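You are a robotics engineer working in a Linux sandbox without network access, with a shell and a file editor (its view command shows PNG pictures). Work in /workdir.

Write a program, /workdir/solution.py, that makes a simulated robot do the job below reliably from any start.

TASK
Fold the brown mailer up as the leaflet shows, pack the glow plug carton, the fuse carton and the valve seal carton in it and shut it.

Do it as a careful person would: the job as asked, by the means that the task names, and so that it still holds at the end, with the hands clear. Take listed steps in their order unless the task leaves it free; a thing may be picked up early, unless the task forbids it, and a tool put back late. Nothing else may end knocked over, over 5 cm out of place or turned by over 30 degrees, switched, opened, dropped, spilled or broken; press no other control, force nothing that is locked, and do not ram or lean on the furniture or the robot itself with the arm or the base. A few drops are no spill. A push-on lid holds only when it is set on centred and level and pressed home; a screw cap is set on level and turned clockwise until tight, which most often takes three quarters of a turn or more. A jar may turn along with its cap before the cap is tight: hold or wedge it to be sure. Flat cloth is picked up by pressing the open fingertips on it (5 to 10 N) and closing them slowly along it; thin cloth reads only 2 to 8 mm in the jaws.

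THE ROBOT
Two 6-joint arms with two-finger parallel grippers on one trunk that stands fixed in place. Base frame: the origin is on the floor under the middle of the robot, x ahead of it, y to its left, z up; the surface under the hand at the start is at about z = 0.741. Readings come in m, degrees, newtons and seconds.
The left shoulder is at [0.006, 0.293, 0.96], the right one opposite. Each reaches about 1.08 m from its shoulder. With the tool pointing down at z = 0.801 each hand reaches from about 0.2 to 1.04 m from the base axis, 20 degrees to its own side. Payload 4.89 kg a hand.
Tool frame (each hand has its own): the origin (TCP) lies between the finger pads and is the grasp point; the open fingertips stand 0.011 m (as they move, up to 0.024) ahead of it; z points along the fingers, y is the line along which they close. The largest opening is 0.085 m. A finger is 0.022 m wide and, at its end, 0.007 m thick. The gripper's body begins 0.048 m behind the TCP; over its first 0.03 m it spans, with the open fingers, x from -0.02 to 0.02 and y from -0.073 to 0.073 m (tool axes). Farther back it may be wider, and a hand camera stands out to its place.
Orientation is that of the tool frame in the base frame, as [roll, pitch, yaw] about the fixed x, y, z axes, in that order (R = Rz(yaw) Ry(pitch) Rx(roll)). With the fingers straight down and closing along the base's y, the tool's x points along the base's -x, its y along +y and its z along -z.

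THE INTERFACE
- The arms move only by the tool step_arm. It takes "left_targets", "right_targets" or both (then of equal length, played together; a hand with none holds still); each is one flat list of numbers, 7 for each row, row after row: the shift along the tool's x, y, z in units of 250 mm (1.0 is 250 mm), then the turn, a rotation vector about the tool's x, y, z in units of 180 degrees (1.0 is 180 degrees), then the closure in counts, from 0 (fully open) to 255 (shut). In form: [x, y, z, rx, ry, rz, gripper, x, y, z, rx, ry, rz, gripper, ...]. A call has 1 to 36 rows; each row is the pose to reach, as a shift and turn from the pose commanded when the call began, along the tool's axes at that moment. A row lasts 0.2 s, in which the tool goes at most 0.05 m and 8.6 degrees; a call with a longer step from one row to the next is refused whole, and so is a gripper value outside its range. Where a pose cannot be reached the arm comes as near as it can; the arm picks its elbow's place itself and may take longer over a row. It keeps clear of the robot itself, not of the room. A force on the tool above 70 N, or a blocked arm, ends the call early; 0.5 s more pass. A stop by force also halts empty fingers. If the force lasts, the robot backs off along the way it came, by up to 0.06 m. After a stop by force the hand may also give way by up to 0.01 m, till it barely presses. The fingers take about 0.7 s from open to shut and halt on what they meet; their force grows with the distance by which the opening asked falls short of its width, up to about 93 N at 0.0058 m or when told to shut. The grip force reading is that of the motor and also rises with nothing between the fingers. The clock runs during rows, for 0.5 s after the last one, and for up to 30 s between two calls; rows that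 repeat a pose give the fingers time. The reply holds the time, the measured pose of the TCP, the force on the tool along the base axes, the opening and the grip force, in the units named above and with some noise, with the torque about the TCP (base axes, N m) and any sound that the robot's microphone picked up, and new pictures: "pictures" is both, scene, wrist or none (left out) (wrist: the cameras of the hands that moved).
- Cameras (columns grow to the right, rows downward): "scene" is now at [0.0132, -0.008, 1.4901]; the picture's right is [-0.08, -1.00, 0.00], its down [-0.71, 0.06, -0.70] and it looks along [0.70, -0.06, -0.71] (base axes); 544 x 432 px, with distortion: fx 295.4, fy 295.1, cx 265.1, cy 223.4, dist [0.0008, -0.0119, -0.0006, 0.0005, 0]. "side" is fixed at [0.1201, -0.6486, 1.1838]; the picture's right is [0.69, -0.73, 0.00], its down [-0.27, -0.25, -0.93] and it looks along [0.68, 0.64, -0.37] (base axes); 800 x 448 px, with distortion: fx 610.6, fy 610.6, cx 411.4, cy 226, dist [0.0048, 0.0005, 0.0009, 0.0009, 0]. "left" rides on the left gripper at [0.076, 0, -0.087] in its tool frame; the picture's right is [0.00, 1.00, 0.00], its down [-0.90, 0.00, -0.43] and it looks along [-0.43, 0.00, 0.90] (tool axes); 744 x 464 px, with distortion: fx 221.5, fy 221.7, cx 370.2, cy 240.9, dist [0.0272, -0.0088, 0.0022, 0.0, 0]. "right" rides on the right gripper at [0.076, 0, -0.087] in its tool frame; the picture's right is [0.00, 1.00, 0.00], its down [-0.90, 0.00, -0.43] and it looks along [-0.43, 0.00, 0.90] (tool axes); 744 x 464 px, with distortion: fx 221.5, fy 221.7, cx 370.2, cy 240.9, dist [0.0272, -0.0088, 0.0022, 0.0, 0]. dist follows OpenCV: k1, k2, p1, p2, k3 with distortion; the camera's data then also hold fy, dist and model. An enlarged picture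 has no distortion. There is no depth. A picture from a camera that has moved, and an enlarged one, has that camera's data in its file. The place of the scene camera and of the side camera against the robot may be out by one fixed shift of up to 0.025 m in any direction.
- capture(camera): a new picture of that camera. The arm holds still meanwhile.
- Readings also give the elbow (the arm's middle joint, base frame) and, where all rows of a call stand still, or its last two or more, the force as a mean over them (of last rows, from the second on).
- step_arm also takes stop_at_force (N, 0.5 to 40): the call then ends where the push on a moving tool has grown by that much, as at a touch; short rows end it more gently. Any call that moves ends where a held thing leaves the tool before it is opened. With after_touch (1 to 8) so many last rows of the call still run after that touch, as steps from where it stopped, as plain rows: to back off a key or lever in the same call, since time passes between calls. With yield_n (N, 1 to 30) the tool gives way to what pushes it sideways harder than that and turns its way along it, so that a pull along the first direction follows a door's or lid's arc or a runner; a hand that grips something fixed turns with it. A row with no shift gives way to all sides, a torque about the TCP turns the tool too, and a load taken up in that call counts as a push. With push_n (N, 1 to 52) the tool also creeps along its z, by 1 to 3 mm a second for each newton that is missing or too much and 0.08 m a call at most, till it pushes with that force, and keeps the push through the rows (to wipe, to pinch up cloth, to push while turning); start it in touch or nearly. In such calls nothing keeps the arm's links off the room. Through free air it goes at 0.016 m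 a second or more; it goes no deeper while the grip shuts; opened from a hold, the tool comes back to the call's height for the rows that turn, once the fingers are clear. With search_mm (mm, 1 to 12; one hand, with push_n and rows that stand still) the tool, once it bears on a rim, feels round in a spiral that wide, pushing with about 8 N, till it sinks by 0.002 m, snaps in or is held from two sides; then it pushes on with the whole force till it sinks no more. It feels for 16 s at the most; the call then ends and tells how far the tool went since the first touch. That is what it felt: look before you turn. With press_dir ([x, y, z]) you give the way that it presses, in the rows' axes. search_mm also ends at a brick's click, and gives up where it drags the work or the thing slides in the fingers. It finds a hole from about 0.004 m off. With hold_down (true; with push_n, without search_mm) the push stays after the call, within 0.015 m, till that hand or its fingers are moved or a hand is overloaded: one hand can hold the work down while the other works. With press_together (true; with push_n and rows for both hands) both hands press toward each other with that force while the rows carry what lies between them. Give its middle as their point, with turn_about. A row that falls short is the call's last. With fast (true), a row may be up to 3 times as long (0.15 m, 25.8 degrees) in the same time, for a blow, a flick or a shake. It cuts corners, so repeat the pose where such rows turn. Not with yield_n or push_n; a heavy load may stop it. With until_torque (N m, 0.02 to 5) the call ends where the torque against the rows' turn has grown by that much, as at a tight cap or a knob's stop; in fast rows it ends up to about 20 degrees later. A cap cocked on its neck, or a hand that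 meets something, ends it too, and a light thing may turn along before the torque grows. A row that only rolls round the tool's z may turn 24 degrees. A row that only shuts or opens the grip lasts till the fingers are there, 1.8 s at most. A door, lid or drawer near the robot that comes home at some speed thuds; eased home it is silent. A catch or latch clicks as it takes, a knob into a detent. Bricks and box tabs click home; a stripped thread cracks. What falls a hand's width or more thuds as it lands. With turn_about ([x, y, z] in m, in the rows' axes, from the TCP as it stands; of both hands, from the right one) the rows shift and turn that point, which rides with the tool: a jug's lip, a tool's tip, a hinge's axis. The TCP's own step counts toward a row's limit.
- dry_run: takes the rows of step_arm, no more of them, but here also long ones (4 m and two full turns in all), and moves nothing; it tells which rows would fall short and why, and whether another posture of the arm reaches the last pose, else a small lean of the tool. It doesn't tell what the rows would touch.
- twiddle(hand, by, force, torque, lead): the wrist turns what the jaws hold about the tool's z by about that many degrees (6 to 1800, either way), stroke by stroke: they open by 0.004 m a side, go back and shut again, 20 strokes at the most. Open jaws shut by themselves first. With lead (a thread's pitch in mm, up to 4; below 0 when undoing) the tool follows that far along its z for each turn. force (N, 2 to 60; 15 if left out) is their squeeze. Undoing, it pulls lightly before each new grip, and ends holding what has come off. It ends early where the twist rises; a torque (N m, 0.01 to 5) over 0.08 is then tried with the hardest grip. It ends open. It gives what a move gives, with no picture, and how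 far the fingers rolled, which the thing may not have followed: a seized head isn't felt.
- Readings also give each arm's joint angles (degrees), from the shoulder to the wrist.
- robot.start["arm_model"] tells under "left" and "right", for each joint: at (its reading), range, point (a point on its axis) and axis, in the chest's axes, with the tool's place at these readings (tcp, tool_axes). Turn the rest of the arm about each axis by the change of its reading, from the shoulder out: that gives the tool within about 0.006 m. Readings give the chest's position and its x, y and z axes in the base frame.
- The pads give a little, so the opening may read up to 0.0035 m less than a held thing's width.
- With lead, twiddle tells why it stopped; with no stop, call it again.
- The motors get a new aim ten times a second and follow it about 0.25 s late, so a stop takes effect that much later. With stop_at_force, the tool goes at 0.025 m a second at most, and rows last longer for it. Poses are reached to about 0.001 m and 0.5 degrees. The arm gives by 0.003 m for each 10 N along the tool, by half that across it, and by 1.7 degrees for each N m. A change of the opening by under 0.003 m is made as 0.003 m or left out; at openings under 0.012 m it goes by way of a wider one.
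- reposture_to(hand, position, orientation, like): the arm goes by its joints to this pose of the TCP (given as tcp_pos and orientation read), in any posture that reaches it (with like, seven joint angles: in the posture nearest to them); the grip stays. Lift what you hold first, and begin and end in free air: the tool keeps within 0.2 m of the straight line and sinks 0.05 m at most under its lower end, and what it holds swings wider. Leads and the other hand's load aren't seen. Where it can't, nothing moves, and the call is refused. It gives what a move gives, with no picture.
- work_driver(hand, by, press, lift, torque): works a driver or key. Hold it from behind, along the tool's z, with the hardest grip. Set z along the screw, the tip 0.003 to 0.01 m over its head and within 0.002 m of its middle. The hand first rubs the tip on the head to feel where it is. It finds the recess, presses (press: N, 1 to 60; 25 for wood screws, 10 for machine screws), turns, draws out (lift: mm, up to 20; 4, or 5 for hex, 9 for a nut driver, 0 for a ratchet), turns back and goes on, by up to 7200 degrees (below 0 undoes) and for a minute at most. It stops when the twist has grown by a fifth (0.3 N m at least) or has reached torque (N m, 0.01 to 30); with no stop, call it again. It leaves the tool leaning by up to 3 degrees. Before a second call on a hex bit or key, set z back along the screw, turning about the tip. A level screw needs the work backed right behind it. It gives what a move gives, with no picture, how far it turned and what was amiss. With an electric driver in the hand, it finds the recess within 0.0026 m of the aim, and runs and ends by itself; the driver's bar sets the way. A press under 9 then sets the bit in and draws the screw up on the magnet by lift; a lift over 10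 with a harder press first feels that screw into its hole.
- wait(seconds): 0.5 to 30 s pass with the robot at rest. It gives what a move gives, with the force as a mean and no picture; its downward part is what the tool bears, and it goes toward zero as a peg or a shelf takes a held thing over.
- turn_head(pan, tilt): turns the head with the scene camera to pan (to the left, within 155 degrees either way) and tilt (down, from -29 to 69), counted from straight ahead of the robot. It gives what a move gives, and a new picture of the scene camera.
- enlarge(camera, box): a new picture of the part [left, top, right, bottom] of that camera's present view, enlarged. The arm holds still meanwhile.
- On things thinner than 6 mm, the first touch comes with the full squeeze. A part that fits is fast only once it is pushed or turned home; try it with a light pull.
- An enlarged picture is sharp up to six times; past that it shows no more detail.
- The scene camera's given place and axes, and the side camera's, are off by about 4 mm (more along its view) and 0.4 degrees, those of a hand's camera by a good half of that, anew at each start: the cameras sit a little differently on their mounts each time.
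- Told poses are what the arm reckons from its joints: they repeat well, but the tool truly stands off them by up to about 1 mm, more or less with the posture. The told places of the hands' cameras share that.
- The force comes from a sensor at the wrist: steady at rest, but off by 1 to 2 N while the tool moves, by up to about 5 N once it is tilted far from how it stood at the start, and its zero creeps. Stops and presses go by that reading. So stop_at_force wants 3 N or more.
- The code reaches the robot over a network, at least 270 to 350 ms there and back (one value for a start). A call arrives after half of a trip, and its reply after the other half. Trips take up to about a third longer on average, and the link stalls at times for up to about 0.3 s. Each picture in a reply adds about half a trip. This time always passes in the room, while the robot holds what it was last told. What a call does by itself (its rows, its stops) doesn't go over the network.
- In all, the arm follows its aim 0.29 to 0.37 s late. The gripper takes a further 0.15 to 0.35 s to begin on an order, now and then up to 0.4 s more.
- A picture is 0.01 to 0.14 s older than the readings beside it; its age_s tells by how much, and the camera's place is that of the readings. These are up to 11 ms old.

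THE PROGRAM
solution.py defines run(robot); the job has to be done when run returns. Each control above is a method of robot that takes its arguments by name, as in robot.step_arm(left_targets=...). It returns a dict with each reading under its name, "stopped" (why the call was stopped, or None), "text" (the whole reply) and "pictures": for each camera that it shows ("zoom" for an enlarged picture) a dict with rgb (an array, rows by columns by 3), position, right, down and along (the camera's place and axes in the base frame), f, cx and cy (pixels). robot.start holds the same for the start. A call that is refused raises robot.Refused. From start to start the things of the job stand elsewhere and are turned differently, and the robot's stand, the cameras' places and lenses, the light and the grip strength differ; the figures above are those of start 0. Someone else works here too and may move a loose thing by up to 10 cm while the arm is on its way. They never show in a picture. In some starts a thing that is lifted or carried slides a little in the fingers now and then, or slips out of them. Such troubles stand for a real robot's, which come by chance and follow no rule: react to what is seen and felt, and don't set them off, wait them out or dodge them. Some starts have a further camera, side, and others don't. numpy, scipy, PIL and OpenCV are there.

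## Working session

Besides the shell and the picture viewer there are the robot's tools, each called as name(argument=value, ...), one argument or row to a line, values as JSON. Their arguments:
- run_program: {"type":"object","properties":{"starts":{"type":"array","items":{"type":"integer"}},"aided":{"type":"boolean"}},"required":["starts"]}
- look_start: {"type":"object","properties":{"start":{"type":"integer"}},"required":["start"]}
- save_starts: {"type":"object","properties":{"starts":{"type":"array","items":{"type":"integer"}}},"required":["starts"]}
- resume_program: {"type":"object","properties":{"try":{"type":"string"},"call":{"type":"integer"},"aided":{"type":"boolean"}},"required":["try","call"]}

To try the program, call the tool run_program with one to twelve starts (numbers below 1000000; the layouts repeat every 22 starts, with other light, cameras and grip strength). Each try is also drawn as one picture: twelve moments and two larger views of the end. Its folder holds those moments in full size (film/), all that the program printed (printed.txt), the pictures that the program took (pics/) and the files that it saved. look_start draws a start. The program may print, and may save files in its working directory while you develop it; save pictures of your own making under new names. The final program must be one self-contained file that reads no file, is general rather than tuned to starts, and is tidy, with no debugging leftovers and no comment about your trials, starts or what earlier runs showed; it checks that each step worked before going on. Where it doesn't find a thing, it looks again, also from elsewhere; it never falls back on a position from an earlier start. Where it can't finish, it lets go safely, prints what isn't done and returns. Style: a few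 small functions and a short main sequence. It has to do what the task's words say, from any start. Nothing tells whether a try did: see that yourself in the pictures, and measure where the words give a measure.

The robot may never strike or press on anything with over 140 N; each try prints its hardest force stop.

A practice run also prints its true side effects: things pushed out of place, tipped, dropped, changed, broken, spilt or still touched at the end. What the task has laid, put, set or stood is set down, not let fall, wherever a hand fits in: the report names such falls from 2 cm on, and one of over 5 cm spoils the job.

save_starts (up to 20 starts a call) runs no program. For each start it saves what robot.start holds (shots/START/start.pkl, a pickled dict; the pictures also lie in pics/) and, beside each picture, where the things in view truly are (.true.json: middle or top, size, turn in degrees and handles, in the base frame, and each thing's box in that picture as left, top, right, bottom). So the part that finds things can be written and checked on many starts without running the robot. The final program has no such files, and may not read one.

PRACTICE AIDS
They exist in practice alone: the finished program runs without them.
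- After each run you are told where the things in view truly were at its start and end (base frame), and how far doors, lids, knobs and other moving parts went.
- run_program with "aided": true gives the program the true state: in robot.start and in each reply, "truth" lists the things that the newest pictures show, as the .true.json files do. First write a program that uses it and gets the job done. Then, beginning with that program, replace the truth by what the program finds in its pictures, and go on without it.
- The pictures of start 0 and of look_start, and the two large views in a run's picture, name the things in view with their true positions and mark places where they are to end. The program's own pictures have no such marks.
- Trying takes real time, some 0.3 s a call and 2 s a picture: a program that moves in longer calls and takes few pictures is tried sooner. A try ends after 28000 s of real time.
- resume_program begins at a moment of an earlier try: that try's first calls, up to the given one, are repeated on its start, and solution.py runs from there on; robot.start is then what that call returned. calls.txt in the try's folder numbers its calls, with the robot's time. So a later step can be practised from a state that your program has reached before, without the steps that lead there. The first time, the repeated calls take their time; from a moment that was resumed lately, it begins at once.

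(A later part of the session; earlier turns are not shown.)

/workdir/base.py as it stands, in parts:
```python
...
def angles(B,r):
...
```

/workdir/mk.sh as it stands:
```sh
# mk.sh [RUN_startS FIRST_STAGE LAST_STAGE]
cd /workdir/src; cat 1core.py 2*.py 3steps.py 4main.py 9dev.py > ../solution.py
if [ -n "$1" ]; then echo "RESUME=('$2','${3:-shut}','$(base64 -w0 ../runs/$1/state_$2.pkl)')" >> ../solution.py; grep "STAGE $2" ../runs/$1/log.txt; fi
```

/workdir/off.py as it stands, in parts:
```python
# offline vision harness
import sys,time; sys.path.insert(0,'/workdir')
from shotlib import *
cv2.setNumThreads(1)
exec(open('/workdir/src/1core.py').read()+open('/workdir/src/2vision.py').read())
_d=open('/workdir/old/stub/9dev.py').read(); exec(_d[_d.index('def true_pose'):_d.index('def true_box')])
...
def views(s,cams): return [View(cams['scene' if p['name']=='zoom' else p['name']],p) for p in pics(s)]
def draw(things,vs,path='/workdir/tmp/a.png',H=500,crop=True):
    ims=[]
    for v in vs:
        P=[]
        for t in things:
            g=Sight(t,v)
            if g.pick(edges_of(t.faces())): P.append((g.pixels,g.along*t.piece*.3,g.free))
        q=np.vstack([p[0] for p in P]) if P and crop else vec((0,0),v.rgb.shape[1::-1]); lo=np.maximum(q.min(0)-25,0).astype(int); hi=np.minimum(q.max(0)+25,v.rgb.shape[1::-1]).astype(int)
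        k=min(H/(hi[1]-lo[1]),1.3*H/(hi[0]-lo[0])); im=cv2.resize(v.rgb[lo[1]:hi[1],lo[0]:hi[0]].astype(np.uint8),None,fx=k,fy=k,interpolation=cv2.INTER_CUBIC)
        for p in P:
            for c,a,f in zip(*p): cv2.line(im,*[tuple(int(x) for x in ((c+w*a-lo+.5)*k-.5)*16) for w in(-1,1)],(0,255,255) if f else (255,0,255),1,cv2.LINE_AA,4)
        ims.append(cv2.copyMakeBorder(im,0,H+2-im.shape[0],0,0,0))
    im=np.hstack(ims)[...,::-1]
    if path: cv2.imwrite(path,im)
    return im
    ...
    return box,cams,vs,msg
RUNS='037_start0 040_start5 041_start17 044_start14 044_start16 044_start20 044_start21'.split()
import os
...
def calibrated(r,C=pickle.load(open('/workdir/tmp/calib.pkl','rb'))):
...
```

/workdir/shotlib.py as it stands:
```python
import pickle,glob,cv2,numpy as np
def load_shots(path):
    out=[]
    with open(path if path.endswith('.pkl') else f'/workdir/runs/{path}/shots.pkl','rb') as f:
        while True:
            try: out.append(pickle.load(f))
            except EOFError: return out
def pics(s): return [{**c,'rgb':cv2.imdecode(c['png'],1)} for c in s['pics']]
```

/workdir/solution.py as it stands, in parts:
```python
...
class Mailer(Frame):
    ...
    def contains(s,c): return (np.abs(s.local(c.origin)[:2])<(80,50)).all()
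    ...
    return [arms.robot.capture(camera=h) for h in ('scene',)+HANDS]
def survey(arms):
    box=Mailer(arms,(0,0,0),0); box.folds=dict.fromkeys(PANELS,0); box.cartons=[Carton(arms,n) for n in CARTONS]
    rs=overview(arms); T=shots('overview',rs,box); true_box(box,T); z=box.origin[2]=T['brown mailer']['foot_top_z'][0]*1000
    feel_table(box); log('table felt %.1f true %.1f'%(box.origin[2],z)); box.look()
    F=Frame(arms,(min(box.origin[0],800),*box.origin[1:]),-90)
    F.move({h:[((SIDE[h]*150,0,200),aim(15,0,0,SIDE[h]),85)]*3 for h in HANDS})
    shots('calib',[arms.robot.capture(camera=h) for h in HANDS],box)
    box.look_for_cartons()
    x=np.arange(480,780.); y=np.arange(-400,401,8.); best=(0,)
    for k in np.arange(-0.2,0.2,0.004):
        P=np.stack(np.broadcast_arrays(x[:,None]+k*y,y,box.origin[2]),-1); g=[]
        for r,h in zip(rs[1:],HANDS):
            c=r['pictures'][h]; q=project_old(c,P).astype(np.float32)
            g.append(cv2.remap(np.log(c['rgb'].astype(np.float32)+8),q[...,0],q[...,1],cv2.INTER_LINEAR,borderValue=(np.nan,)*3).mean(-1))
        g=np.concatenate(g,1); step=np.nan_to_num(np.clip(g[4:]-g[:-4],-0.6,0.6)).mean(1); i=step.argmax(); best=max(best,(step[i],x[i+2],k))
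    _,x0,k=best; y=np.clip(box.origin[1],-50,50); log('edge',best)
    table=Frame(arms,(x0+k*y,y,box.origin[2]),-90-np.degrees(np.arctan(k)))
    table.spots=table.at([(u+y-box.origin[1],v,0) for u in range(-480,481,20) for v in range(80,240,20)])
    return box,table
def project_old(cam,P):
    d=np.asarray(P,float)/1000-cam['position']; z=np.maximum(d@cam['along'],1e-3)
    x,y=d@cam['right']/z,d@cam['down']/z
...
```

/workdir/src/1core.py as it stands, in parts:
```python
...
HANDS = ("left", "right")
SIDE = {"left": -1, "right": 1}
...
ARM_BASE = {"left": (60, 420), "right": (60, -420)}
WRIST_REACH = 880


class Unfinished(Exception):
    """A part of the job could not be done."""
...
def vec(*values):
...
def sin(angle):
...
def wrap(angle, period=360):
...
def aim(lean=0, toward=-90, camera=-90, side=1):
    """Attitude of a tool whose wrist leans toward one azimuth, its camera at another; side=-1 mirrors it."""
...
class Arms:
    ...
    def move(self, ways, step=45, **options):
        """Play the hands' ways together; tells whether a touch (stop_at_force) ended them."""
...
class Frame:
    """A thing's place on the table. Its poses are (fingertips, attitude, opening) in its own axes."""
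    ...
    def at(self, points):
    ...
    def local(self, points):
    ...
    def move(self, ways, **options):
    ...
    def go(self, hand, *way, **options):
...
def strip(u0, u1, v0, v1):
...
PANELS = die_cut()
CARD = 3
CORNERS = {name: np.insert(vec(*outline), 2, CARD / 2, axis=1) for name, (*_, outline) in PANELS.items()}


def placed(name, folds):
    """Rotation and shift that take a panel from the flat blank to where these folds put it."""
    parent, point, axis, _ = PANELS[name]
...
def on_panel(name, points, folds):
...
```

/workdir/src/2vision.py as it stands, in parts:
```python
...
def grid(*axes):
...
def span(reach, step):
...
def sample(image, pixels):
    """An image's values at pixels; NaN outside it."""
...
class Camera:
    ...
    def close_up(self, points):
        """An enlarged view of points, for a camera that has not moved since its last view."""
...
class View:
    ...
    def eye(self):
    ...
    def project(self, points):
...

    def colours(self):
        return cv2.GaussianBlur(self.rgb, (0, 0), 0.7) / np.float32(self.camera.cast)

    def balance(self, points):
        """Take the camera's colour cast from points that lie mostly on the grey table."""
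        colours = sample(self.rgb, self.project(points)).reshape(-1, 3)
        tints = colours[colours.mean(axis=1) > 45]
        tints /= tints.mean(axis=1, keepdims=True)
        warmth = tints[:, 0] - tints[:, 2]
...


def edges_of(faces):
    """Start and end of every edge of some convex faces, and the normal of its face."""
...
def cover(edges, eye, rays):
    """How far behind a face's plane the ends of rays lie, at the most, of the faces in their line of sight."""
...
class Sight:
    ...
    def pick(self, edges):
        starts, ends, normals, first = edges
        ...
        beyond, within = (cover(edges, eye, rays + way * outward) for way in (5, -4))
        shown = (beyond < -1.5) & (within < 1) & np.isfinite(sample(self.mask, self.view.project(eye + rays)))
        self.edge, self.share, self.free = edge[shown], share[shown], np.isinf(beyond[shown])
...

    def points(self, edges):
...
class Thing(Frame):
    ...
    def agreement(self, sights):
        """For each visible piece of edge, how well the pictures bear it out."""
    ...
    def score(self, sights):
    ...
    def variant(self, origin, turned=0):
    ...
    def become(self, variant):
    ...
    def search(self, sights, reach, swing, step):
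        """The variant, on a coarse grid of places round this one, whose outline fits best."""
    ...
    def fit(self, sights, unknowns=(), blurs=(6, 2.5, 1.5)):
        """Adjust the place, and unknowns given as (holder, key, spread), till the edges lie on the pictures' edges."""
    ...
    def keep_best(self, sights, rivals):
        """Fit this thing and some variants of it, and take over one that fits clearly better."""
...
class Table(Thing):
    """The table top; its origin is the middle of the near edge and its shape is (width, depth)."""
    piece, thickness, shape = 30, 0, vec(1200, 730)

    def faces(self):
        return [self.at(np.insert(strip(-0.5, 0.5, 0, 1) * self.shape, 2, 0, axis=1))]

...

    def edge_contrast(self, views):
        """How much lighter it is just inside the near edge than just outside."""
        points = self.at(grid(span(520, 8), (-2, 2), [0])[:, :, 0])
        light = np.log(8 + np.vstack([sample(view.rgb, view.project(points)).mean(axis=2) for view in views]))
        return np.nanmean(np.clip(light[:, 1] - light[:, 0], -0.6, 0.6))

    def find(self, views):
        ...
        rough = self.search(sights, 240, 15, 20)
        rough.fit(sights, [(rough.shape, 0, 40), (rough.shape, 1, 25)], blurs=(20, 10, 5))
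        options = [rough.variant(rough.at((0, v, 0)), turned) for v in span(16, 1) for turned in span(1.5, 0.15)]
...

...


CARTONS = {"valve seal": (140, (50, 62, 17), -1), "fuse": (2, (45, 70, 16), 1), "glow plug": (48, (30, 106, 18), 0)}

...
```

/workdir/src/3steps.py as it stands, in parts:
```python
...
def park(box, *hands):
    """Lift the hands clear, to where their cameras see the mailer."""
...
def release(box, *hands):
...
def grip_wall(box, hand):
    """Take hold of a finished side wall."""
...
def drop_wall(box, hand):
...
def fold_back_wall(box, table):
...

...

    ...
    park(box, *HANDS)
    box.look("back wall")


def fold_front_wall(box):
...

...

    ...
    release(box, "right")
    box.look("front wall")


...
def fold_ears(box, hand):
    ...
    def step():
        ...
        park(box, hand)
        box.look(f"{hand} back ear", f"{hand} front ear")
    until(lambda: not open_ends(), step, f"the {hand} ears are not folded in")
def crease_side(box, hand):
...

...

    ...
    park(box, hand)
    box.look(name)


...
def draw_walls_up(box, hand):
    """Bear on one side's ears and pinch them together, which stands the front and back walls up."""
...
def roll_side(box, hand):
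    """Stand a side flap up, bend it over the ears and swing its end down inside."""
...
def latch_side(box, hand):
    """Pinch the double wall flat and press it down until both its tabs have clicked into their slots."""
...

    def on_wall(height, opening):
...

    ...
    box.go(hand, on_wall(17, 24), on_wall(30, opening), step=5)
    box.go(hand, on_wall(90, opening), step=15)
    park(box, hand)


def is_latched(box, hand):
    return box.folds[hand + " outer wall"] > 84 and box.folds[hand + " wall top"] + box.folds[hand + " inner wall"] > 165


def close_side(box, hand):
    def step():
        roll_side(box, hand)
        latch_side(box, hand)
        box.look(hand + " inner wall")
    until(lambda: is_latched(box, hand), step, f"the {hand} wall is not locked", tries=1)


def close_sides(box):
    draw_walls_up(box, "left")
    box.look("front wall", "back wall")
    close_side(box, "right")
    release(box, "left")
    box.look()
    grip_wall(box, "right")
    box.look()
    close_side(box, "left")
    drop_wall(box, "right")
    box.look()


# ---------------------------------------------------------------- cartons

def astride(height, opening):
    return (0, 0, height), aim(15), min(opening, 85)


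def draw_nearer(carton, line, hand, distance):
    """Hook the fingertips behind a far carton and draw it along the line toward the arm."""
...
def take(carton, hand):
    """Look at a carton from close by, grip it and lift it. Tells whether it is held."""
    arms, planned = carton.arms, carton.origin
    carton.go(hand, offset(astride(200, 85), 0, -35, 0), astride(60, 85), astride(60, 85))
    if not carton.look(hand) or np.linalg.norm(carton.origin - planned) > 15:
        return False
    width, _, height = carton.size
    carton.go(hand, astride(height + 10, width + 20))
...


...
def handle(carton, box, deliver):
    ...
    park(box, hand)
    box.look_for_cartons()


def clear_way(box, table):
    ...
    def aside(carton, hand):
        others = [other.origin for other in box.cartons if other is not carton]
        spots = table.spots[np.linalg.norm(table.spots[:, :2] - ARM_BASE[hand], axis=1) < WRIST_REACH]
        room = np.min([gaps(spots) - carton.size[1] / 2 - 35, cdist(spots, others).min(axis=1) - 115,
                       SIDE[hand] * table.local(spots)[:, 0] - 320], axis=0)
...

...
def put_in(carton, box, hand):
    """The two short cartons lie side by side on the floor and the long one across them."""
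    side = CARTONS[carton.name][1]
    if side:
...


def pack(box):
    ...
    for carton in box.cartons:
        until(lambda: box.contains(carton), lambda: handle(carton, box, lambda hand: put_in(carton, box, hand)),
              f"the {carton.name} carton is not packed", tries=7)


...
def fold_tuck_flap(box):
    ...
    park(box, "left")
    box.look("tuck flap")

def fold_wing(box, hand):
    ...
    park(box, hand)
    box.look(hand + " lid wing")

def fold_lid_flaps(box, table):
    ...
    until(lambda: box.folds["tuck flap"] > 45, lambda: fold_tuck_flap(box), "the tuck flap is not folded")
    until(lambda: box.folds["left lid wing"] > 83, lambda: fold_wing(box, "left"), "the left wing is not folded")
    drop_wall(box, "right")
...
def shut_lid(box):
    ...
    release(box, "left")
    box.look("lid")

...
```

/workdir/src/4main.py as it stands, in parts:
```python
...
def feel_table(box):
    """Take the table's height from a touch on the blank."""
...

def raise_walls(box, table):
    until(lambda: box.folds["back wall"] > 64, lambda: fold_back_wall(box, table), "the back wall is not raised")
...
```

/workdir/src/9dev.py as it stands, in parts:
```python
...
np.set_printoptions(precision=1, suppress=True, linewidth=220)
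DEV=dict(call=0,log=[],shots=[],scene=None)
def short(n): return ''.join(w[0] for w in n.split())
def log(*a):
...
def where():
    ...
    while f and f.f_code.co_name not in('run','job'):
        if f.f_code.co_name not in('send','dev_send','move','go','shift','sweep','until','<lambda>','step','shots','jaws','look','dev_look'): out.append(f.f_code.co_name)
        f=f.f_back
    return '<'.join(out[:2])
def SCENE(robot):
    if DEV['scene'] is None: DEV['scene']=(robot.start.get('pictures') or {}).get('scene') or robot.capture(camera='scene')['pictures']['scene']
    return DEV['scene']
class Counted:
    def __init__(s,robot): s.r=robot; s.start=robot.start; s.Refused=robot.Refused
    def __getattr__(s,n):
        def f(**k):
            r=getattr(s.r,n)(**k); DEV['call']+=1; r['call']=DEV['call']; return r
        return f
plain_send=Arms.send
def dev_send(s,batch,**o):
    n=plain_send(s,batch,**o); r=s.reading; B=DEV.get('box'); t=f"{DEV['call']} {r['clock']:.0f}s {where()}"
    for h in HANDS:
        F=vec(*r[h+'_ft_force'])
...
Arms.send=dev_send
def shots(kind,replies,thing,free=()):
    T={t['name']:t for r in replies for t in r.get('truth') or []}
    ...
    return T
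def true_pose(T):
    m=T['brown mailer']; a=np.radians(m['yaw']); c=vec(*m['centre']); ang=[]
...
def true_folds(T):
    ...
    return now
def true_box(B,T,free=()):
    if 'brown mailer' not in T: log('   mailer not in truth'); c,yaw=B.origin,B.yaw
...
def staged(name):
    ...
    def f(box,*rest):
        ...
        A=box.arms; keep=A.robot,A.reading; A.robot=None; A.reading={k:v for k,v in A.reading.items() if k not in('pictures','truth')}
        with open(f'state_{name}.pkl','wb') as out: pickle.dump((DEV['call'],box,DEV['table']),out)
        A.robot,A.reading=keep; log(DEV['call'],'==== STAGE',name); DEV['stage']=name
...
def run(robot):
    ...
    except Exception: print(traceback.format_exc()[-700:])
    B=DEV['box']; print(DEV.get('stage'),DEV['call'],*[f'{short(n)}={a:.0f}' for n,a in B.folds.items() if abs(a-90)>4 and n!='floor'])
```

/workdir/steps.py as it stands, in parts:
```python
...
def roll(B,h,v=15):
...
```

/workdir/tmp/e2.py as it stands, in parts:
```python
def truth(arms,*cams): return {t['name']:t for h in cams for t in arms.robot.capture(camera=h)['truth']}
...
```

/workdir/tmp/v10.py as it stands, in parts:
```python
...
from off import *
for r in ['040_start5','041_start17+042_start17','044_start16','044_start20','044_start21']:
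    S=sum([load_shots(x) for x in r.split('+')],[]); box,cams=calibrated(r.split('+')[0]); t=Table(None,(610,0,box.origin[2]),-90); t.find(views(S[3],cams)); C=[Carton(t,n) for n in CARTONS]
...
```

```bash
cd /workdir; cat > tmp/v11.py <<'E'
import sys; sys.path.insert(0,'/workdir')
from off import *
rows=[]
for r,I in [('040_start5',(29,32)),('041_start17+042_start17',(30,33)),('044_start16',(34,37)),('044_start20',(32,35))]:
    S=sum([load_shots(x) for x in r.split('+')],[]); box,cams=calibrated(r.split('+')[0]); ims=[]
    for i in I:
        s=S[i]; p=s['prior']; box.origin=vec(*p['origin'][:2],box.origin[2]); box.yaw=p['yaw']
        P=box.at(grid(span(110,1),-span(70,1),[25])[:,:,0].transpose(1,0,2))
        for v in views(s,cams):
            ims.append(sample(v.colours(),v.project(P))); h=cv2.cvtColor(ims[-1][10:110,30:190],cv2.COLOR_RGB2HSV).reshape(-1,3); y=h[np.abs(h[:,0]-45)<18]
            print(f'h{np.median(y[:,0]):.0f}/{np.percentile(y[:,0],93):.0f} s{100*np.median(y[:,1]):.0f}/{100*np.percentile(y[:,1],93):.0f} c{np.median(y[:,1]*y[:,2]):.0f}/{np.percentile(y[:,1]*y[:,2],93):.0f}',end='  ')
        print('|',end='')
    print(); rows.append(np.hstack(ims))
cv2.imwrite('tmp/a.png',np.clip(np.vstack(rows),0,255).astype(np.uint8)[...,::-1])
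E
python3 tmp/v11.py
```

```text
h32/43 s47/54 c56/71  h30/40 s49/59 c43/77  h29/38 s47/68 c37/52  |h33/54 s48/59 c64/105  h32/47 s51/82 c50/136  h30/47 s50/81 c44/140  |
h35/47 s51/62 c39/50  h35/48 s54/72 c32/76  h35/45 s50/72 c34/50  |h36/54 s52/65 c46/82  h37/52 s55/92 c50/160  h36/57 s52/82 c40/122  |
h31/48 s53/59 c41/54  h32/45 s45/54 c42/76  h29/47 s48/56 c38/60  |h33/47 s54/65 c52/85  h34/49 s46/63 c55/123  h35/49 s50/75 c62/140  |
h30/46 s49/53 c39/48  h31/40 s51/63 c34/51  h33/44 s56/64 c43/62  |h31/47 s50/61 c48/104  h32/46 s52/74 c47/136  h33/51 s57/81 c55/152  |
```

View /workdir/tmp/a.png

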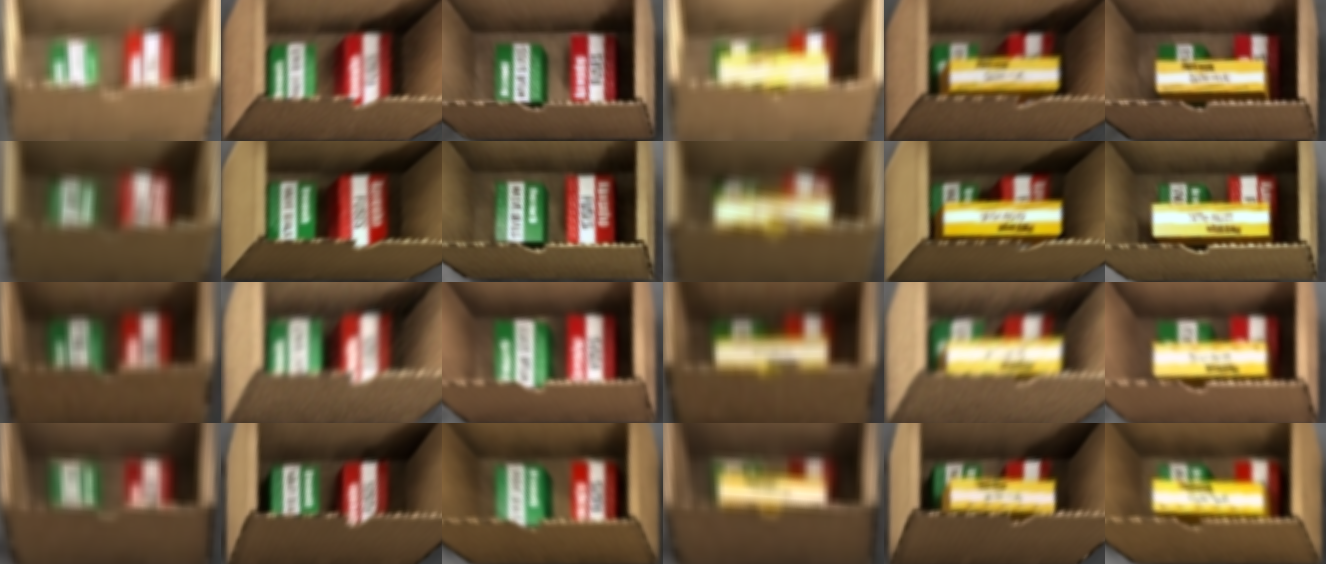

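```bash
cd /workdir; cp -r src old/src_before_vision; python3 - <<'E'
p='src/2vision.py'; s=open(p).read()
s=s[:s.index('CARTONS = ')]+'''CARTONS = {"valve seal": (140, 20, (50, 62, 17), -1), "fuse": (2, 60, (45, 70, 16), 1),
           "glow plug": (48, 85, (30, 106, 18), 0)}


class Carton(Thing):
    """A carton with its hue, least chroma, usual shape (width, length, height) and the side where it is packed."""
    piece, thickness, packed = 8, 0, False

    def __init__(self, table, name):
        super().__init__(table.arms, table.origin, table.yaw)
        self.table, self.name = table, name
        self.hue, self.chroma, self.usual, self.side = CARTONS[name]

    def faces(self):
        foot, top = (self.at(np.insert(strip(-0.5, 0.5, -0.5, 0.5), 2, z, axis=1) * self.shape) for z in (0, 1))
        return [top] + [vec(foot[k - 1], foot[k], top[k], top[k - 1]) for k in range(4)]

    def footprint(self):
        return self.at(grid(span(0.5, 0.5), span(0.5, 0.25), [0]).reshape(-1, 3) * self.shape)

    def unknowns(self):
        return [(self.shape, k, 0.06 * size) for k, size in enumerate(self.usual)]

    def tint(self, view, palest=0.25, chroma=0):
        hue, saturation, value = cv2.split(cv2.cvtColor(view.colours(), cv2.COLOR_RGB2HSV))
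        tests = 3 - np.abs(wrap(hue - self.hue)) / 7, 6 * (saturation - palest), value / 25 - 0.6
        return np.clip(tests, 0, 1).prod(axis=0) * (saturation * value > chroma)

    def mask(self, view):
        return np.clip(self.tint(view, 0.08) + np.maximum(view.colours().max(axis=2) / 35 - 4.5, 0), 0, 1)

    def measure(self, views, centre, reach):
        sights, self.shape = self.sights(views), vec(*self.usual)
        rival = self.variant(centre).search(sights, reach, 90, 4)
        self.keep_best(sights, [rival, rival.variant(rival.origin, 90).search(sights, 12, 0, 3)])
        return self.agreement(sights).mean()

    def find(self, views, box):
        """Find the carton by its colour, on the table or else in the mailer."""
        spots = self.table.spots(0, 460, 5)
        tops, inside = spots + (0, 0, 12), box.at(grid(span(70, 2), span(36, 2), [25]))
        tints = [view.at(self.tint(view), tops) * box.leaves_free(view, tops) for view in views]
        evidence = cv2.GaussianBlur(np.nansum(tints, axis=0), (0, 0), 4)
        if evidence.max() > 0.25 and self.measure(views, spots.reshape(-1, 3)[evidence.argmax()], 36) > 0.25:
            return True
        self.area = np.nansum([view.at(self.tint(view, chroma=self.chroma), inside) for view in views])
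        self.packed = len(box.locked) == 2 and self.area > 120
        return self.packed

    def look(self, hand):
        return self.measure([self.arms.cameras[hand].view()], self.origin, 20) > 0.45


class Mailer(Thing):
    """The mailer; its shape holds the angle of each panel's crease, and the loose creases are followed by eye."""
    piece, thickness = 16, CARD

    def __init__(self, arms, origin):
        super().__init__(arms, origin, -90)
        self.shape, self.loose, self.locked, self.cartons = dict.fromkeys(PANELS, 0.0), set(), set(), []

    @property
    def folds(self):
        return self.shape

    def faces(self):
        return [self.at(on_panel(name, CORNERS[name], self.folds)) for name in PANELS]

    def unknowns(self):
        return [(self.folds, name, 5) for name in PANELS if name in self.loose]

    def mask(self, view):
        red, _, blue = cv2.split(view.colours())
        return np.clip(7 * (red - blue) / (red + 30) - 0.3, 0, 1)

    def leaves_free(self, view, points):
        rays = points.reshape(-1, 3) - view.eye()
        return np.isinf(cover(edges_of(self.faces()), view.eye(), rays)).reshape(points.shape[:-1])

    def expect(self, folds, loose=True):
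        self.folds.update(folds)
        self.loose = self.loose | set(folds) if loose else self.loose - set(folds)

    def scan(self, sights, name):
        """Try a crease at all its angles."""
        expected, scores = self.folds[name], {}
        for angle in range(-8, 116, 4):
            self.folds[name] = angle
            scores[angle] = self.score(sights) - min(abs(angle - expected) / 15, 1.5)
        self.folds[name] = max(scores, key=scores.get)
        self.scores = scores

    def follow(self, views, creases=(), region=(110, 20, 8)):
        """Bring the model up to date with some views; tells how well they bear it out."""
        sights = self.sights(views)
        self.keep_best(sights, [self.search(sights, *region)])
        for name in creases:
            self.scan(sights, name)
        self.fit(sights, self.unknowns(), blurs=(3, 1.5))
        return self.agreement(sights).mean()

    def views(self, *more_faces):
        scene, *hands = self.arms.cameras.values()
        return [scene.close_up(np.vstack([*self.faces(), *more_faces]))] + [camera.view() for camera in hands]

    def look(self, worked=()):
        """See where the mailer is, and how the creases just worked on stand; these come with their usual angles."""
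        before = self.faces()
        for _ in range(3):
            self.expect(worked)
            known = self.origin.copy()
            if self.follow(self.views(*before), worked) > 0.25 and np.linalg.norm(self.origin - known) < 25:
                return
        raise Unfinished("the mailer is not to be seen where it was")

    def find_flat(self, views):
        """The first search, which also finds the cameras' colour casts and the table's rough height."""
        for view in views:
            view.balance(self.origin + grid(span(180, 8), span(450, 8), [0]))
        sights = self.sights(views)
        blank = self.search(sights[1:], 360, 180, 12)
        blank.fit(sights, [(blank.origin, 2, 10), *views[0].camera.unknowns()], blurs=(10, 6, 2.5))
        found = blank.agreement(sights).mean() > 0.45
        if found:
            self.become(blank)
        return found


def look_round(arms, found, what):
    """Look over the table from one standpoint after another till something is found; gives the last views."""
    for ahead, apart, lean in ((560, 200, 22), (690, 370, 15), (640, 130, 15)):
        above = Frame(arms, (ahead, 0, TABLE_HEIGHT + 330), -90)
        above.move({hand: [((SIDE[hand] * apart, 0, 0), aim(lean), 85)] * 3 for hand in HANDS})
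        views = [camera.view() for camera in arms.cameras.values()]
        if found(views):
            return views
    raise Unfinished(f"{what} is not to be seen")


def look_for_cartons(box):
    missing = [carton for carton in box.cartons if not carton.packed]

    def found(views):
        if box.follow(views) > 0.25:
            missing[:] = [carton for carton in missing if not carton.find(views, box)]
        return not missing
    look_round(box.arms, found, "a carton")
'''
s=s.replace('''    def colours(self):''','''    def at(self, image, points):
        return sample(image, self.project(points))

    def colours(self):''')
s=s.replace("sample(self.rgb, self.project(points))","self.at(self.rgb, points)").replace("sample(view.rgb, view.project(points))","view.at(view.rgb, points)").replace("sample(self.mask, self.view.project(eye + rays))","self.view.at(self.mask, eye + rays)")
open(p,'w').write(s)

p='src/1core.py'; s=open(p).read()
s=s.replace("WRIST_REACH = 880\n","WRIST_REACH = 880\nTABLE_HEIGHT = 741\n")
s=s.replace('''in PANELS.items()}

''','''in PANELS.items()}
OUTLINE = np.vstack([np.linspace(start, end, int(np.linalg.norm(end - start) / 15) + 2)
                     for corners in CORNERS.values() for start, end in zip(corners, np.roll(corners, 1, axis=0))])

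''',1)
open(p,'w').write(s)

p='src/3steps.py'; s=open(p).read()
def rep(a,b):
    global s
    assert a in s,a; s=s.replace(a,b)
s=s.replace('.size','.shape')
rep('box.look("back wall")','box.look({"back wall": 73, "lid": 0})')
rep('box.look("front wall")','box.look({"front wall": 68})')
rep('box.look(f"{hand} back ear", f"{hand} front ear")','box.look({hand + " back ear": 80, hand + " front ear": 80})')
rep('box.look(name)','box.look({name: 41})')
rep('box.look("tuck flap")','box.look({"tuck flap": 56})')
rep('box.look(hand + " lid wing")','box.look({hand + " lid wing": 95})')
rep('''    box.look("lid")''','''    box.look({"lid": 91, "tuck flap": 90})''')
s=s.replace('lid wing"] > 83','lid wing"] > 80')
rep(s[s.index('def is_latched'):s.index('# ---------------------------------------------------------------- cartons')],'''def close_side(box, hand):
    roll_side(box, hand)
    clicked = latch_side(box, hand)
    wall = {f"{hand} {part}": 90 for part in ("outer wall", "wall top", "inner wall", "front ear", "back ear")}
    box.expect(wall, loose=False)
    box.expect({"front wall": 88, "back wall": 88})
    box.look({hand + " outer wall": 90})
    if not clicked or box.folds[hand + " outer wall"] < 80:
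        raise Unfinished(f"the {hand} wall is not locked")
    box.expect(wall, loose=False)
    box.locked.add(hand)


def close_sides(box):
    draw_walls_up(box, "left")
    box.expect({"front wall": 83, "back wall": 85})
    box.look()
    close_side(box, "right")
    release(box, "left")
    box.look()
    grip_wall(box, "right")
    box.look()
    close_side(box, "left")
    drop_wall(box, "right")
    box.look()


''')
rep('''    box.go(hand, on_wall(90, opening), step=15)
    park(box, hand)
''','''    box.go(hand, on_wall(90, opening), step=15)
    park(box, hand)
    return arms.clicks >= latched
''')
s=s.replace('box.look_for_cartons()','look_for_cartons(box)')
rep('side = CARTONS[carton.name][1]','side = carton.side')
rep('box.contains(carton)','carton.packed')
rep('''    arms, planned = carton.arms, carton.origin
''','''    arms, planned = carton.arms, carton.variant(carton.origin)
''')
rep('''    if not carton.look(hand) or np.linalg.norm(carton.origin - planned) > 15:
        return False
''','''    seen = carton.look(hand)
    carton.yaw = planned.yaw + wrap(carton.yaw - planned.yaw, 180)
    if not seen or np.linalg.norm(carton.origin - planned.origin) > 15 or abs(carton.yaw - planned.yaw) > 20:
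        return False
''')
rep('''        spots = table.spots[np.linalg.norm(table.spots[:, :2] - ARM_BASE[hand], axis=1) < WRIST_REACH]
''','''        spots = table.spots(80, 240, 20).reshape(-1, 3)
        spots = spots[np.linalg.norm(spots[:, :2] - ARM_BASE[hand], axis=1) < WRIST_REACH]
''')
open(p,'w').write(s)

p='src/2vision.py'; s=open(p).read()
rep('''its origin is the middle of the near edge and its shape is (width, depth)."""
    piece, thickness, shape = 30, 0, vec(1200, 730)
''','''its origin is the work place on its near edge, and its shape is its left and right end and depth."""
    piece, thickness, shape = 30, 0, vec(-600, 600, 730)
''')
rep("return [self.at(np.insert(strip(-0.5, 0.5, 0, 1) * self.shape, 2, 0, axis=1))]","left, right, depth = self.shape\n        return [self.at(np.insert(strip(left, right, 0, depth), 2, 0, axis=1))]")
rep(s[s.index("        rough.fit(sights, [(rough.shape"):s.index("CARTONS = ")],'''        rough.fit(sights, [(rough.shape, k, 25) for k in range(3)], blurs=(20, 10, 5))
        options = [rough.variant(rough.at((0, v, 0)), turned) for v in span(16, 1) for turned in span(1.5, 0.15)]
        self.become(max(options, key=lambda table: table.edge_contrast(views)))
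        return self.edge_contrast(views) > 0.15

    def work_at(self, y):
        along = (y - self.origin[1]) / sin(self.yaw)
        self.origin, self.shape = self.at((along, 0, 0)), self.shape - (along, along, 0)

    def spots(self, margin, depth, step):
        across = np.arange(self.shape[0] + margin, self.shape[1] - margin, step)
        return self.at(grid(across, np.arange(margin, depth, step), [0])[:, :, 0])


''')
open(p,'w').write(s)

p='src/4main.py'; s=open(p).read()
rep('def raise_walls','''def survey(arms):
    """Find the blank, the table and the cartons, and true the cameras on the blank's outline."""
    box = Mailer(arms, (830, 0, TABLE_HEIGHT))
    look_round(arms, box.find_flat, "the mailer")
    feel_table(box)
    views = look_round(arms, lambda views: box.follow(views) > 0.4, "the mailer")
    above = Frame(arms, (min(box.origin[0], 800), *box.origin[1:]), -90)
    above.move({hand: [((SIDE[hand] * 150, 0, 200), aim(15, 0, 0, SIDE[hand]), 85)] * 3 for hand in HANDS})
    views += [arms.cameras[hand].view() for hand in HANDS]
    park(box, *HANDS)
    mounts = [unknown for camera in arms.cameras.values() for unknown in camera.unknowns()]
    box.fit(box.sights(views + box.views()), [(vars(box), "scale", 0.02), *mounts], blurs=(8, 4, 2, 1.5))
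    table = Table(arms, (610, 0, box.origin[2]), -90)
    look_round(arms, table.find, "the table's edge")
    table.work_at(np.clip(box.origin[1], -50, 50))
    box.cartons = [Carton(table, name) for name in CARTONS]
    look_for_cartons(box)
    return box, table


def raise_walls''')
open(p,'w').write(s)

p='src/9dev.py'; s=open(p).read()
rep(s[s.index("def SCENE"):s.index("plain_send=")],'''class Counted:
    def __init__(s,robot): s.r=robot; s.start=robot.start; s.Refused=robot.Refused
    def __getattr__(s,n):
        def f(**k):
            r=getattr(s.r,n)(**k); DEV['call']+=1; r['call']=DEV['call']
            if n=='step_arm': DEV['replies']=[]
            elif r.get('pictures'): DEV['replies'].append(r)
            return r
        return f
''')
rep("DEV=dict(call=0,log=[],shots=[],scene=None)","DEV=dict(call=0,replies=[],worst=np.zeros(3),notes=[])")
rep("'look','dev_look')","'look','dev_follow','dev_find','dev_measure','found','look_round','f')")
rep(s[s.index("def shots("):s.index("def true_pose")],'''def truth(): return {t['name']:t for r in DEV['replies'][-3:] for t in r.get('truth') or []}
def shots(kind,thing,free=()):
    pics=[{**{k:v for k,v in c.items() if k!='rgb'},'name':n,'png':cv2.imencode('.png',c['rgb'])[1]} for r in DEV['replies'][-3:] for n,c in r['pictures'].items()]
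    with open('shots.pkl','ab') as f:
        pickle.dump(dict(kind=kind,call=DEV['call'],where=where(),free=free,truth=truth(),pics=pics,cams={n:(c.cast,c.error) for n,c in thing.arms.cameras.items()},
            prior={k:v for k,v in vars(thing).items() if k not in('arms','cartons','table')}),f)
''')
rep(s[s.index("def true_box"):s.index("STAGES=")],'''plain_follow=Mailer.follow
def dev_follow(B,views,creases=(),*rest,**k):
    DEV['box']=B; shots('box',B,creases); was=B.variant(B.origin); q=plain_follow(B,views,creases,*rest,**k); T=truth(); tf=true_folds(T); e=''
    if 'brown mailer' in T: c,y=true_pose(T); e=vec(*-B.local(c)[:2],wrap(B.yaw-y)); DEV['worst']=np.maximum(DEV['worst'],np.abs(e)*('stage' in DEV))
    log(f"{DEV['call']}    LOOK {where()} q{q:.2f} moved {was.local(B.origin)[:2]} {B.yaw-was.yaw:.1f} err {e}",*[f'{short(n)}={a:.0f}/{tf.get(n,np.nan):.0f}' for n,a in B.folds.items() if n in creases or abs(a-was.folds[n])>4 or abs(a-tf.get(n,a))>4])
    return q
Mailer.follow=dev_follow
plain_measure=Carton.measure
def dev_measure(C,views,*rest):
    if len(views)==1: shots('carton',C)
    q=plain_measure(C,views,*rest); t=truth().get(C.name+' carton'); e=''
    if t: e=vec(*C.local(vec(*t['centre'])*1000)[:2],wrap(C.yaw-t['yaw']+90,180),*(C.shape-vec(*t['size'])[[1,0,2]]*1000))
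    log('   carton',C.name,DEV['box'].local(C.origin)[:2].round(),round(C.yaw-DEV['box'].yaw),C.shape,f'q{q:.2f} err',e); return q
Carton.measure=dev_measure
plain_find=Carton.find
def dev_find(C,*a):
    C.area=None; r=plain_find(C,*a)
    if C.area is not None: log('   carton',C.name,'area in box',round(C.area))
    return r
Carton.find=dev_find
''')
rep("        with open(f'state_{name}.pkl','wb')","        for c in A.cameras.values(): c.last.rgb=c.last.rgb[...,:0].copy()\n        with open(f'state_{name}.pkl','wb')")
rep("print(DEV.get('stage'),DEV['call'],","print(DEV.get('stage'),DEV['call'],DEV['worst'],")
open(p,'w').write(s)
E
sh mk.sh; python3 -m pyflakes solution.py 2>/dev/null | head; python3 -c "import ast;ast.parse(open('solution.py').read())"; cat lg.sh
```

```text
# lg.sh RUN START FROM TO [pattern]
f=$(find /workdir/runs/$1_start$2 -name log.txt); awk -v a=${3:-0} -v b=${4:-99999} '{ if ($1+0>0) n=$1+0; if (n>=a && n<=b) print }' $f | grep -E "${5:-.}" | grep -v "park<[^!]*$" | sed -E 's/\[ +/[/g; s/ +/ /g; s/\. / /g; s/\.\]/]/g' | cut -c1-${6:-210}
```

run_program(
  starts=[133,134],
  aided=true,
)

```text
start 133: the program ran to its end; ended at 920 s after 450 calls; force stops 0; side effects: none; picture: runs/060_start133/film.png
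truly, at the start (base frame, m): brown mailer middle [0.742, 0.064, 0.751], turned -54.0 degrees; glow plug carton middle [0.809, 0.407, 0.758], turned 148.0 degrees; brown mailer inside top [0.745, 0.066, 0.753], turned -54.0 degrees; fuse carton middle [0.878, -0.226, 0.758], turned -38.0 degrees; valve seal carton middle [0.935, -0.333, 0.758], turned -141.0 degrees; brown mailer left inner wall middle [0.62, 0.232, 0.751], turned to 0.0 degrees (shut 90.0, open 0.0); brown mailer left wall top middle [0.642, 0.202, 0.751], turned to 0.0 degrees (shut 90.0, open 0.0); brown mailer left outer wall middle [0.664, 0.172, 0.751], turned to -0.0 degrees (shut 90.0, open 0.0); brown mailer left back ear middle [0.744, 0.214, 0.751], turned to 0.0 degrees (shut 90.0, open 0.0); brown mailer left front ear middle [0.599, 0.109, 0.751], turned to -0.0 degrees (shut 90.0, open 0.0); brown mailer left lid wing middle [0.822, 0.261, 0.751], turned to 0.0 degrees (shut 90.0, open 0.0); brown mailer back wall middle [0.816, 0.117, 0.751], turned to -0.0 degrees (shut 90.0, open 0.0); brown mailer front wall middle [0.668, 0.011, 0.751], turned to 0.0 degrees (shut 90.0, open 0.0); brown mailer lid middle [0.888, 0.17, 0.751], turned to -0.0 degrees (shut 90.0, open 0.0)
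truly, at the end (base frame, m): brown mailer middle [0.707, 0.171, 0.751], turned -90.0 degrees; glow plug carton middle [0.695, 0.17, 0.778], turned 90.0 degrees; brown mailer inside top [0.711, 0.171, 0.753], turned -90.0 degrees; fuse carton middle [0.708, 0.133, 0.761], turned 0.0 degrees; valve seal carton middle [0.709, 0.209, 0.761], turned 179.0 degrees; brown mailer left wall top middle [0.707, 0.266, 0.82], turned to 87.5 degrees (shut 90.0, open 0.0); brown mailer right wall top middle [0.708, 0.076, 0.82], turned to 84.9 degrees (shut 90.0, open 0.0); brown mailer left front ear middle [0.675, 0.266, 0.784], turned to 89.5 degrees (shut 90.0, open 0.0); brown mailer left outer wall middle [0.707, 0.269, 0.786], turned to 89.6 degrees (shut 90.0, open 0.0); brown mailer right front ear middle [0.676, 0.076, 0.784], turned to 89.5 degrees (shut 90.0, open 0.0); brown mailer right outer wall middle [0.708, 0.072, 0.786], turned to 89.6 degrees (shut 90.0, open 0.0); brown mailer left inner wall middle [0.707, 0.262, 0.786], turned to 91.9 degrees (shut 90.0, open 0.0); brown mailer left lid wing middle [0.709, 0.254, 0.793], turned to 98.0 degrees (shut 90.0, open 0.0); brown mailer right inner wall middle [0.708, 0.079, 0.787], turned to 94.5 degrees (shut 90.0, open 0.0); brown mailer right lid wing middle [0.709, 0.087, 0.792], turned to 96.9 degrees (shut 90.0, open 0.0); brown mailer left back ear middle [0.738, 0.266, 0.784], turned to 89.5 degrees (shut 90.0, open 0.0)
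truly, parts that move: brown mailer left inner wall turns from 90 (shut) to 0 (open) degrees: 0 at the start, 0 to 109.7 on the way, 91.9 at the end; brown mailer left wall top turns from 90 (shut) to 0 (open) degrees: 0 at the start, 0 to 88.8 on the way, 87.5 at the end; brown mailer left outer wall turns from 90 (shut) to 0 (open) degrees: -0 at the start, -0 to 90.3 on the way, 89.6 at the end; brown mailer left back ear turns from 90 (shut) to 0 (open) degrees: 0 at the start, -16.8 to 151.9 on the way, 89.5 at the end; brown mailer left front ear turns from 90 (shut) to 0 (open) degrees: -0 at the start, -0 to 151.8 on the way, 89.5 at the end; brown mailer left lid wing turns from 90 (shut) to 0 (open) degrees: 0 at the start, -0.4 to 167.6 on the way, 98 at the end; brown mailer back wall turns from 90 (shut) to 0 (open) degrees: -0 at the start, -0.7 to 143 on the way, 90.9 at the end; brown mailer front wall turns from 90 (shut) to 0 (open) degrees: 0 at the start, -3.9 to 133.8 on the way, 89.5 at the end
shut 450 [1.4 1.7 0.6] l=104 llw=96 rlw=95

start 134: the program ran to its end; ended at 934 s after 442 calls; force stops 0; side effects: none; picture: runs/060_start134/film.png
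truly, at the start (base frame, m): brown mailer middle [0.785, -0.014, 0.749], turned -53.0 degrees; glow plug carton middle [0.769, 0.443, 0.756], turned 103.0 degrees; brown mailer inside top [0.789, -0.011, 0.75], turned -53.0 degrees; fuse carton middle [0.67, -0.374, 0.756], turned 179.0 degrees; valve seal carton middle [0.858, -0.407, 0.756], turned 96.0 degrees; brown mailer left inner wall middle [0.661, 0.153, 0.749], turned to 0.0 degrees (shut 90.0, open 0.0); brown mailer left wall top middle [0.684, 0.123, 0.749], turned to 0.0 degrees (shut 90.0, open 0.0); brown mailer left front ear middle [0.642, 0.029, 0.749], turned to -0.0 degrees (shut 90.0, open 0.0); brown mailer left outer wall middle [0.706, 0.093, 0.749], turned to -0.0 degrees (shut 90.0, open 0.0); brown mailer left back ear middle [0.786, 0.136, 0.749], turned to 0.0 degrees (shut 90.0, open 0.0); brown mailer right front ear middle [0.785, -0.164, 0.749], turned to -0.0 degrees (shut 90.0, open 0.0); brown mailer front wall middle [0.712, -0.068, 0.749], turned to 0.0 degrees (shut 90.0, open 0.0); brown mailer left lid wing middle [0.863, 0.184, 0.749], turned to 0.0 degrees (shut 90.0, open 0.0)
truly, at the end (base frame, m): brown mailer middle [0.72, 0.168, 0.749], turned -90.0 degrees; glow plug carton middle [0.701, 0.174, 0.776], turned 92.0 degrees; brown mailer inside top [0.724, 0.168, 0.75], turned -90.0 degrees; fuse carton middle [0.718, 0.129, 0.759], turned -179.0 degrees; valve seal carton middle [0.72, 0.202, 0.759], turned -180.0 degrees; brown mailer left wall top middle [0.719, 0.263, 0.818], turned to 85.1 degrees (shut 90.0, open 0.0); brown mailer right wall top middle [0.721, 0.073, 0.818], turned to 84.9 degrees (shut 90.0, open 0.0); brown mailer left front ear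 middle [0.688, 0.263, 0.782], turned to 89.5 degrees (shut 90.0, open 0.0); brown mailer left outer wall middle [0.719, 0.266, 0.784], turned to 89.6 degrees (shut 90.0, open 0.0); brown mailer right front ear middle [0.689, 0.072, 0.782], turned to 89.5 degrees (shut 90.0, open 0.0); brown mailer right outer wall middle [0.721, 0.069, 0.784], turned to 89.6 degrees (shut 90.0, open 0.0); brown mailer left inner wall middle [0.719, 0.259, 0.785], turned to 94.3 degrees (shut 90.0, open 0.0); brown mailer left lid wing middle [0.721, 0.251, 0.79], turned to 98.7 degrees (shut 90.0, open 0.0); brown mailer right inner wall middle [0.721, 0.076, 0.785], turned to 94.5 degrees (shut 90.0, open 0.0); brown mailer right lid wing middle [0.722, 0.084, 0.79], turned to 97.3 degrees (shut 90.0, open 0.0); brown mailer left back ear middle [0.75, 0.263, 0.782], turned to 89.5 degrees (shut 90.0, open 0.0)
truly, parts that move: brown mailer left inner wall turns from 90 (shut) to 0 (open) degrees: 0 at the start, 0 to 109 on the way, 94.3 at the end; brown mailer left wall top turns from 90 (shut) to 0 (open) degrees: 0 at the start, 0 to 87.6 on the way, 85.1 at the end; brown mailer left front ear turns from 90 (shut) to 0 (open) degrees: -0 at the start, -0 to 152 on the way, 89.5 at the end; brown mailer left outer wall turns from 90 (shut) to 0 (open) degrees: -0 at the start, -0 to 90.3 on the way, 89.6 at the end; brown mailer left back ear turns from 90 (shut) to 0 (open) degrees: 0 at the start, -15 to 149.1 on the way, 89.5 at the end; brown mailer right front ear turns from 90 (shut) to 0 (open) degrees: -0 at the start, -0 to 153.9 on the way, 89.5 at the end; brown mailer front wall turns from 90 (shut) to 0 (open) degrees: 0 at the start, -4.2 to 132.1 on the way,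 89.4 at the end; brown mailer left lid wing turns from 90 (shut) to 0 (open) degrees: 0 at the start, 0 to 168 on the way, 98.7 at the end
shut 442 [1.6 0.9 0.7] llw=98 rlw=95
```

```bash
cd /workdir; sh lg.sh 060 133 0 999 "LOOK|carton|!!" 150 | sed 's/LOOK //; s/<[a-z_]*//' | tail -42; cat runs/060_start13[34]/printed.txt
```

```text
196 437s roll_side | r [90.7 14.8 22.8] F[1 0 0] w18.9 g4 !! stopped in row 16 (right hand): the held thing left the tool; the commanded po
200 446s latch_side | r [94.6 15.1 14.8] F[0 0 6] w9.9 g0 !! heard: click, click
210 close_side q0.44 moved [-0.9 1.2] 0.4 err [-0.1 0.6 0.1] row=88/nan
215 close_sides q0.54 moved [0.4 0.5] -0.5 err [0.3 0.2 -0.1]
221 close_sides q0.52 moved [1.2 0 ] 0.0 err [1.4 0.2 0.2] rwt=90/86 riw=90/94
228 498s latch_side | l [-94.2 15 15.4] F[-5 0 6] w9.9 g2 !! heard: click, click
239 close_side q0.48 moved [-0 0] -0.2 err [1.4 0.2 -0 ] low=88/nan riw=90/94
246 close_sides q0.52 moved [-1.5 -0.3] 0.2 err [-0.1 -0.1 -0.1] rwt=90/85 riw=90/94
247 524s look_for_cartons | l [-152.8 -140.2 322.5] F[0 1 -1] w85.1 g0 | r [248 -146.1 322.2] F[0 0 0] w85.1 g0
250 look_for_cartons q0.53 moved [0.1 0.7] 0.0 err [0 0.6 -0.4] rwt=90/85
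 carton valve seal [386 227] 37 [46.9 58.8 16.4] q0.54 err [-0.3 0.3 -1.1 -0.1 0.8 0.4]
 carton fuse [279 172] -39 [43.2 67.2 16.2] q0.58 err [-0.4 -1 -0.1 0.2 0.2 -0.8]
 carton glow plug [-357 110] -33 [30.5 106.1 17.9] q0.62 err [0.2 0 -0.1 0.5 0.1 -0.1]
 carton valve seal [385 228] 38 [47.1 58.4 16.5] q0.67 err [-0.2 -1.1 0 0.1 0.4 0.5]
274 put_in q0.51 moved [0.2 -0.1] -0.0 err [0.2 0.5 0.2] rwt=90/85 riw=90/94
282 591s look_for_cartons | l [-153.3 -140.8 322.5] F[-1 0 -2] w85.1 g0 | r [247 -146.4 322.7] F[0 0 0] w85.1 g0
285 look_for_cartons q0.53 moved [-0.1 -0.2] 0.2 err [0.1 0.3 -0.2] rwt=90/85
 carton valve seal area in box 346
 carton fuse [279 171] -39 [43.5 67.8 16 ] q0.58 err [-0.3 -1.1 -0.1 0.5 0.8 -1 ]
 carton glow plug [-357 112] -33 [30.6 106 17.8] q0.62 err [0 0.1 0.1 0.6 -0 -0.2]
 carton fuse [280 172] -39 [43.6 68.1 15.9] q0.80 err [-0.5 -2.7 -0.5 0.6 1.1 -1.1]
321 put_in q0.51 moved [-0.3 -0.1] -0.5 err [-0.2 0.2 -0.1] rwt=90/85 riw=90/94
329 678s look_for_cartons | l [-151.9 -141.4 322.5] F[-1 0 -1] w85.1 g0 | r [248.5 -145 322.5] F[0 0 -1] w85.1 g0
332 look_for_cartons q0.54 moved [0.2 0.2] 0.4 err [0 0.5 0.3] rwt=90/85
 carton fuse area in box 1173
 carton glow plug [-357 111] -33 [30.5 106.2 17.8] q0.62 err [0.3 -0 0.3 0.5 0.2 -0.2]
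 carton glow plug [-357 111] -33 [30.2 105.2 17.9] q0.82 err [0.2 0 0 0.2 -0.8 -0.1]
358 put_in q0.43 moved [0.2 -0 ] 0.3 err [0.2 0.4 0.6] l=-0/-1
366 746s look_for_cartons | l [-154.6 -139.5 322.9] F[0 0 -1] w85.1 g0 | r [246.2 -148.8 322.6] F[0 -1 -1] w85.1 g0
369 look_for_cartons q0.55 moved [-0.3 0.1] -0.4 err [-0.1 0.5 -0.3] rwt=90/85
 carton glow plug [614 34] -1 [30.1 105.2 18.1] q0.16 err [-612.3 -53.3 89.2 0.1 -0.8 0.1]
 carton glow plug area in box 1206
376 fold_lid_flaps q0.45 moved [-0.2 -0.7] -0.2 err [-0 0.9 -0.2] rwt=90/85 riw=90/96
387 fold_tuck_flap q0.47 moved [0.6 0.3] 0.1 err [0.5 1.2 -0.6] tf=56/56 rwt=90/85 riw=90/96
397 fold_wing q0.44 moved [-0.6 -0.3] 0.1 err [-0 0.9 0 ] llw=95/nan rwt=90/85 riw=90/96
404 fold_lid_flaps q0.53 moved [-0.8 -0.6] 0.2 err [-0.8 0.3 0.2] rwt=90/84 riw=90/95
410 fold_lid_flaps q0.51 moved [-0.4 0.1] 0.1 err [-1.2 0.4 0.3] riw=90/95
420 fold_wing q0.49 moved [0.7 0.1] -0.1 err [-0.5 0.5 0.2] riw=90/95 rlw=96/nan
427 fold_lid_flaps q0.51 moved [0.4 -0.1] 0.0 err [-0.1 0.4 0.3] l=-5/2 rwt=90/84 riw=90/95
435 shut q0.48 moved [-0.3 0.3] 0.2 err [-0.4 0.7 0 ] l=-5/-1 rwt=90/84 riw=90/95
445 shut_lid q0.51 moved [-0 0.1] 0.0 err [-0.5 -0.2 0.5] l=104/92 tf=88/88 rwt=90/85 riw=90/94
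450 shut q0.52 moved [0.3 -0.4] -0.3 err [-0.2 0.4 -0.1] l=104/92 rwt=90/85 riw=90/94
shut 450 [1.4 1.7 0.6] l=104 llw=96 rlw=95
shut 442 [1.6 0.9 0.7] llw=98 rlw=95
```

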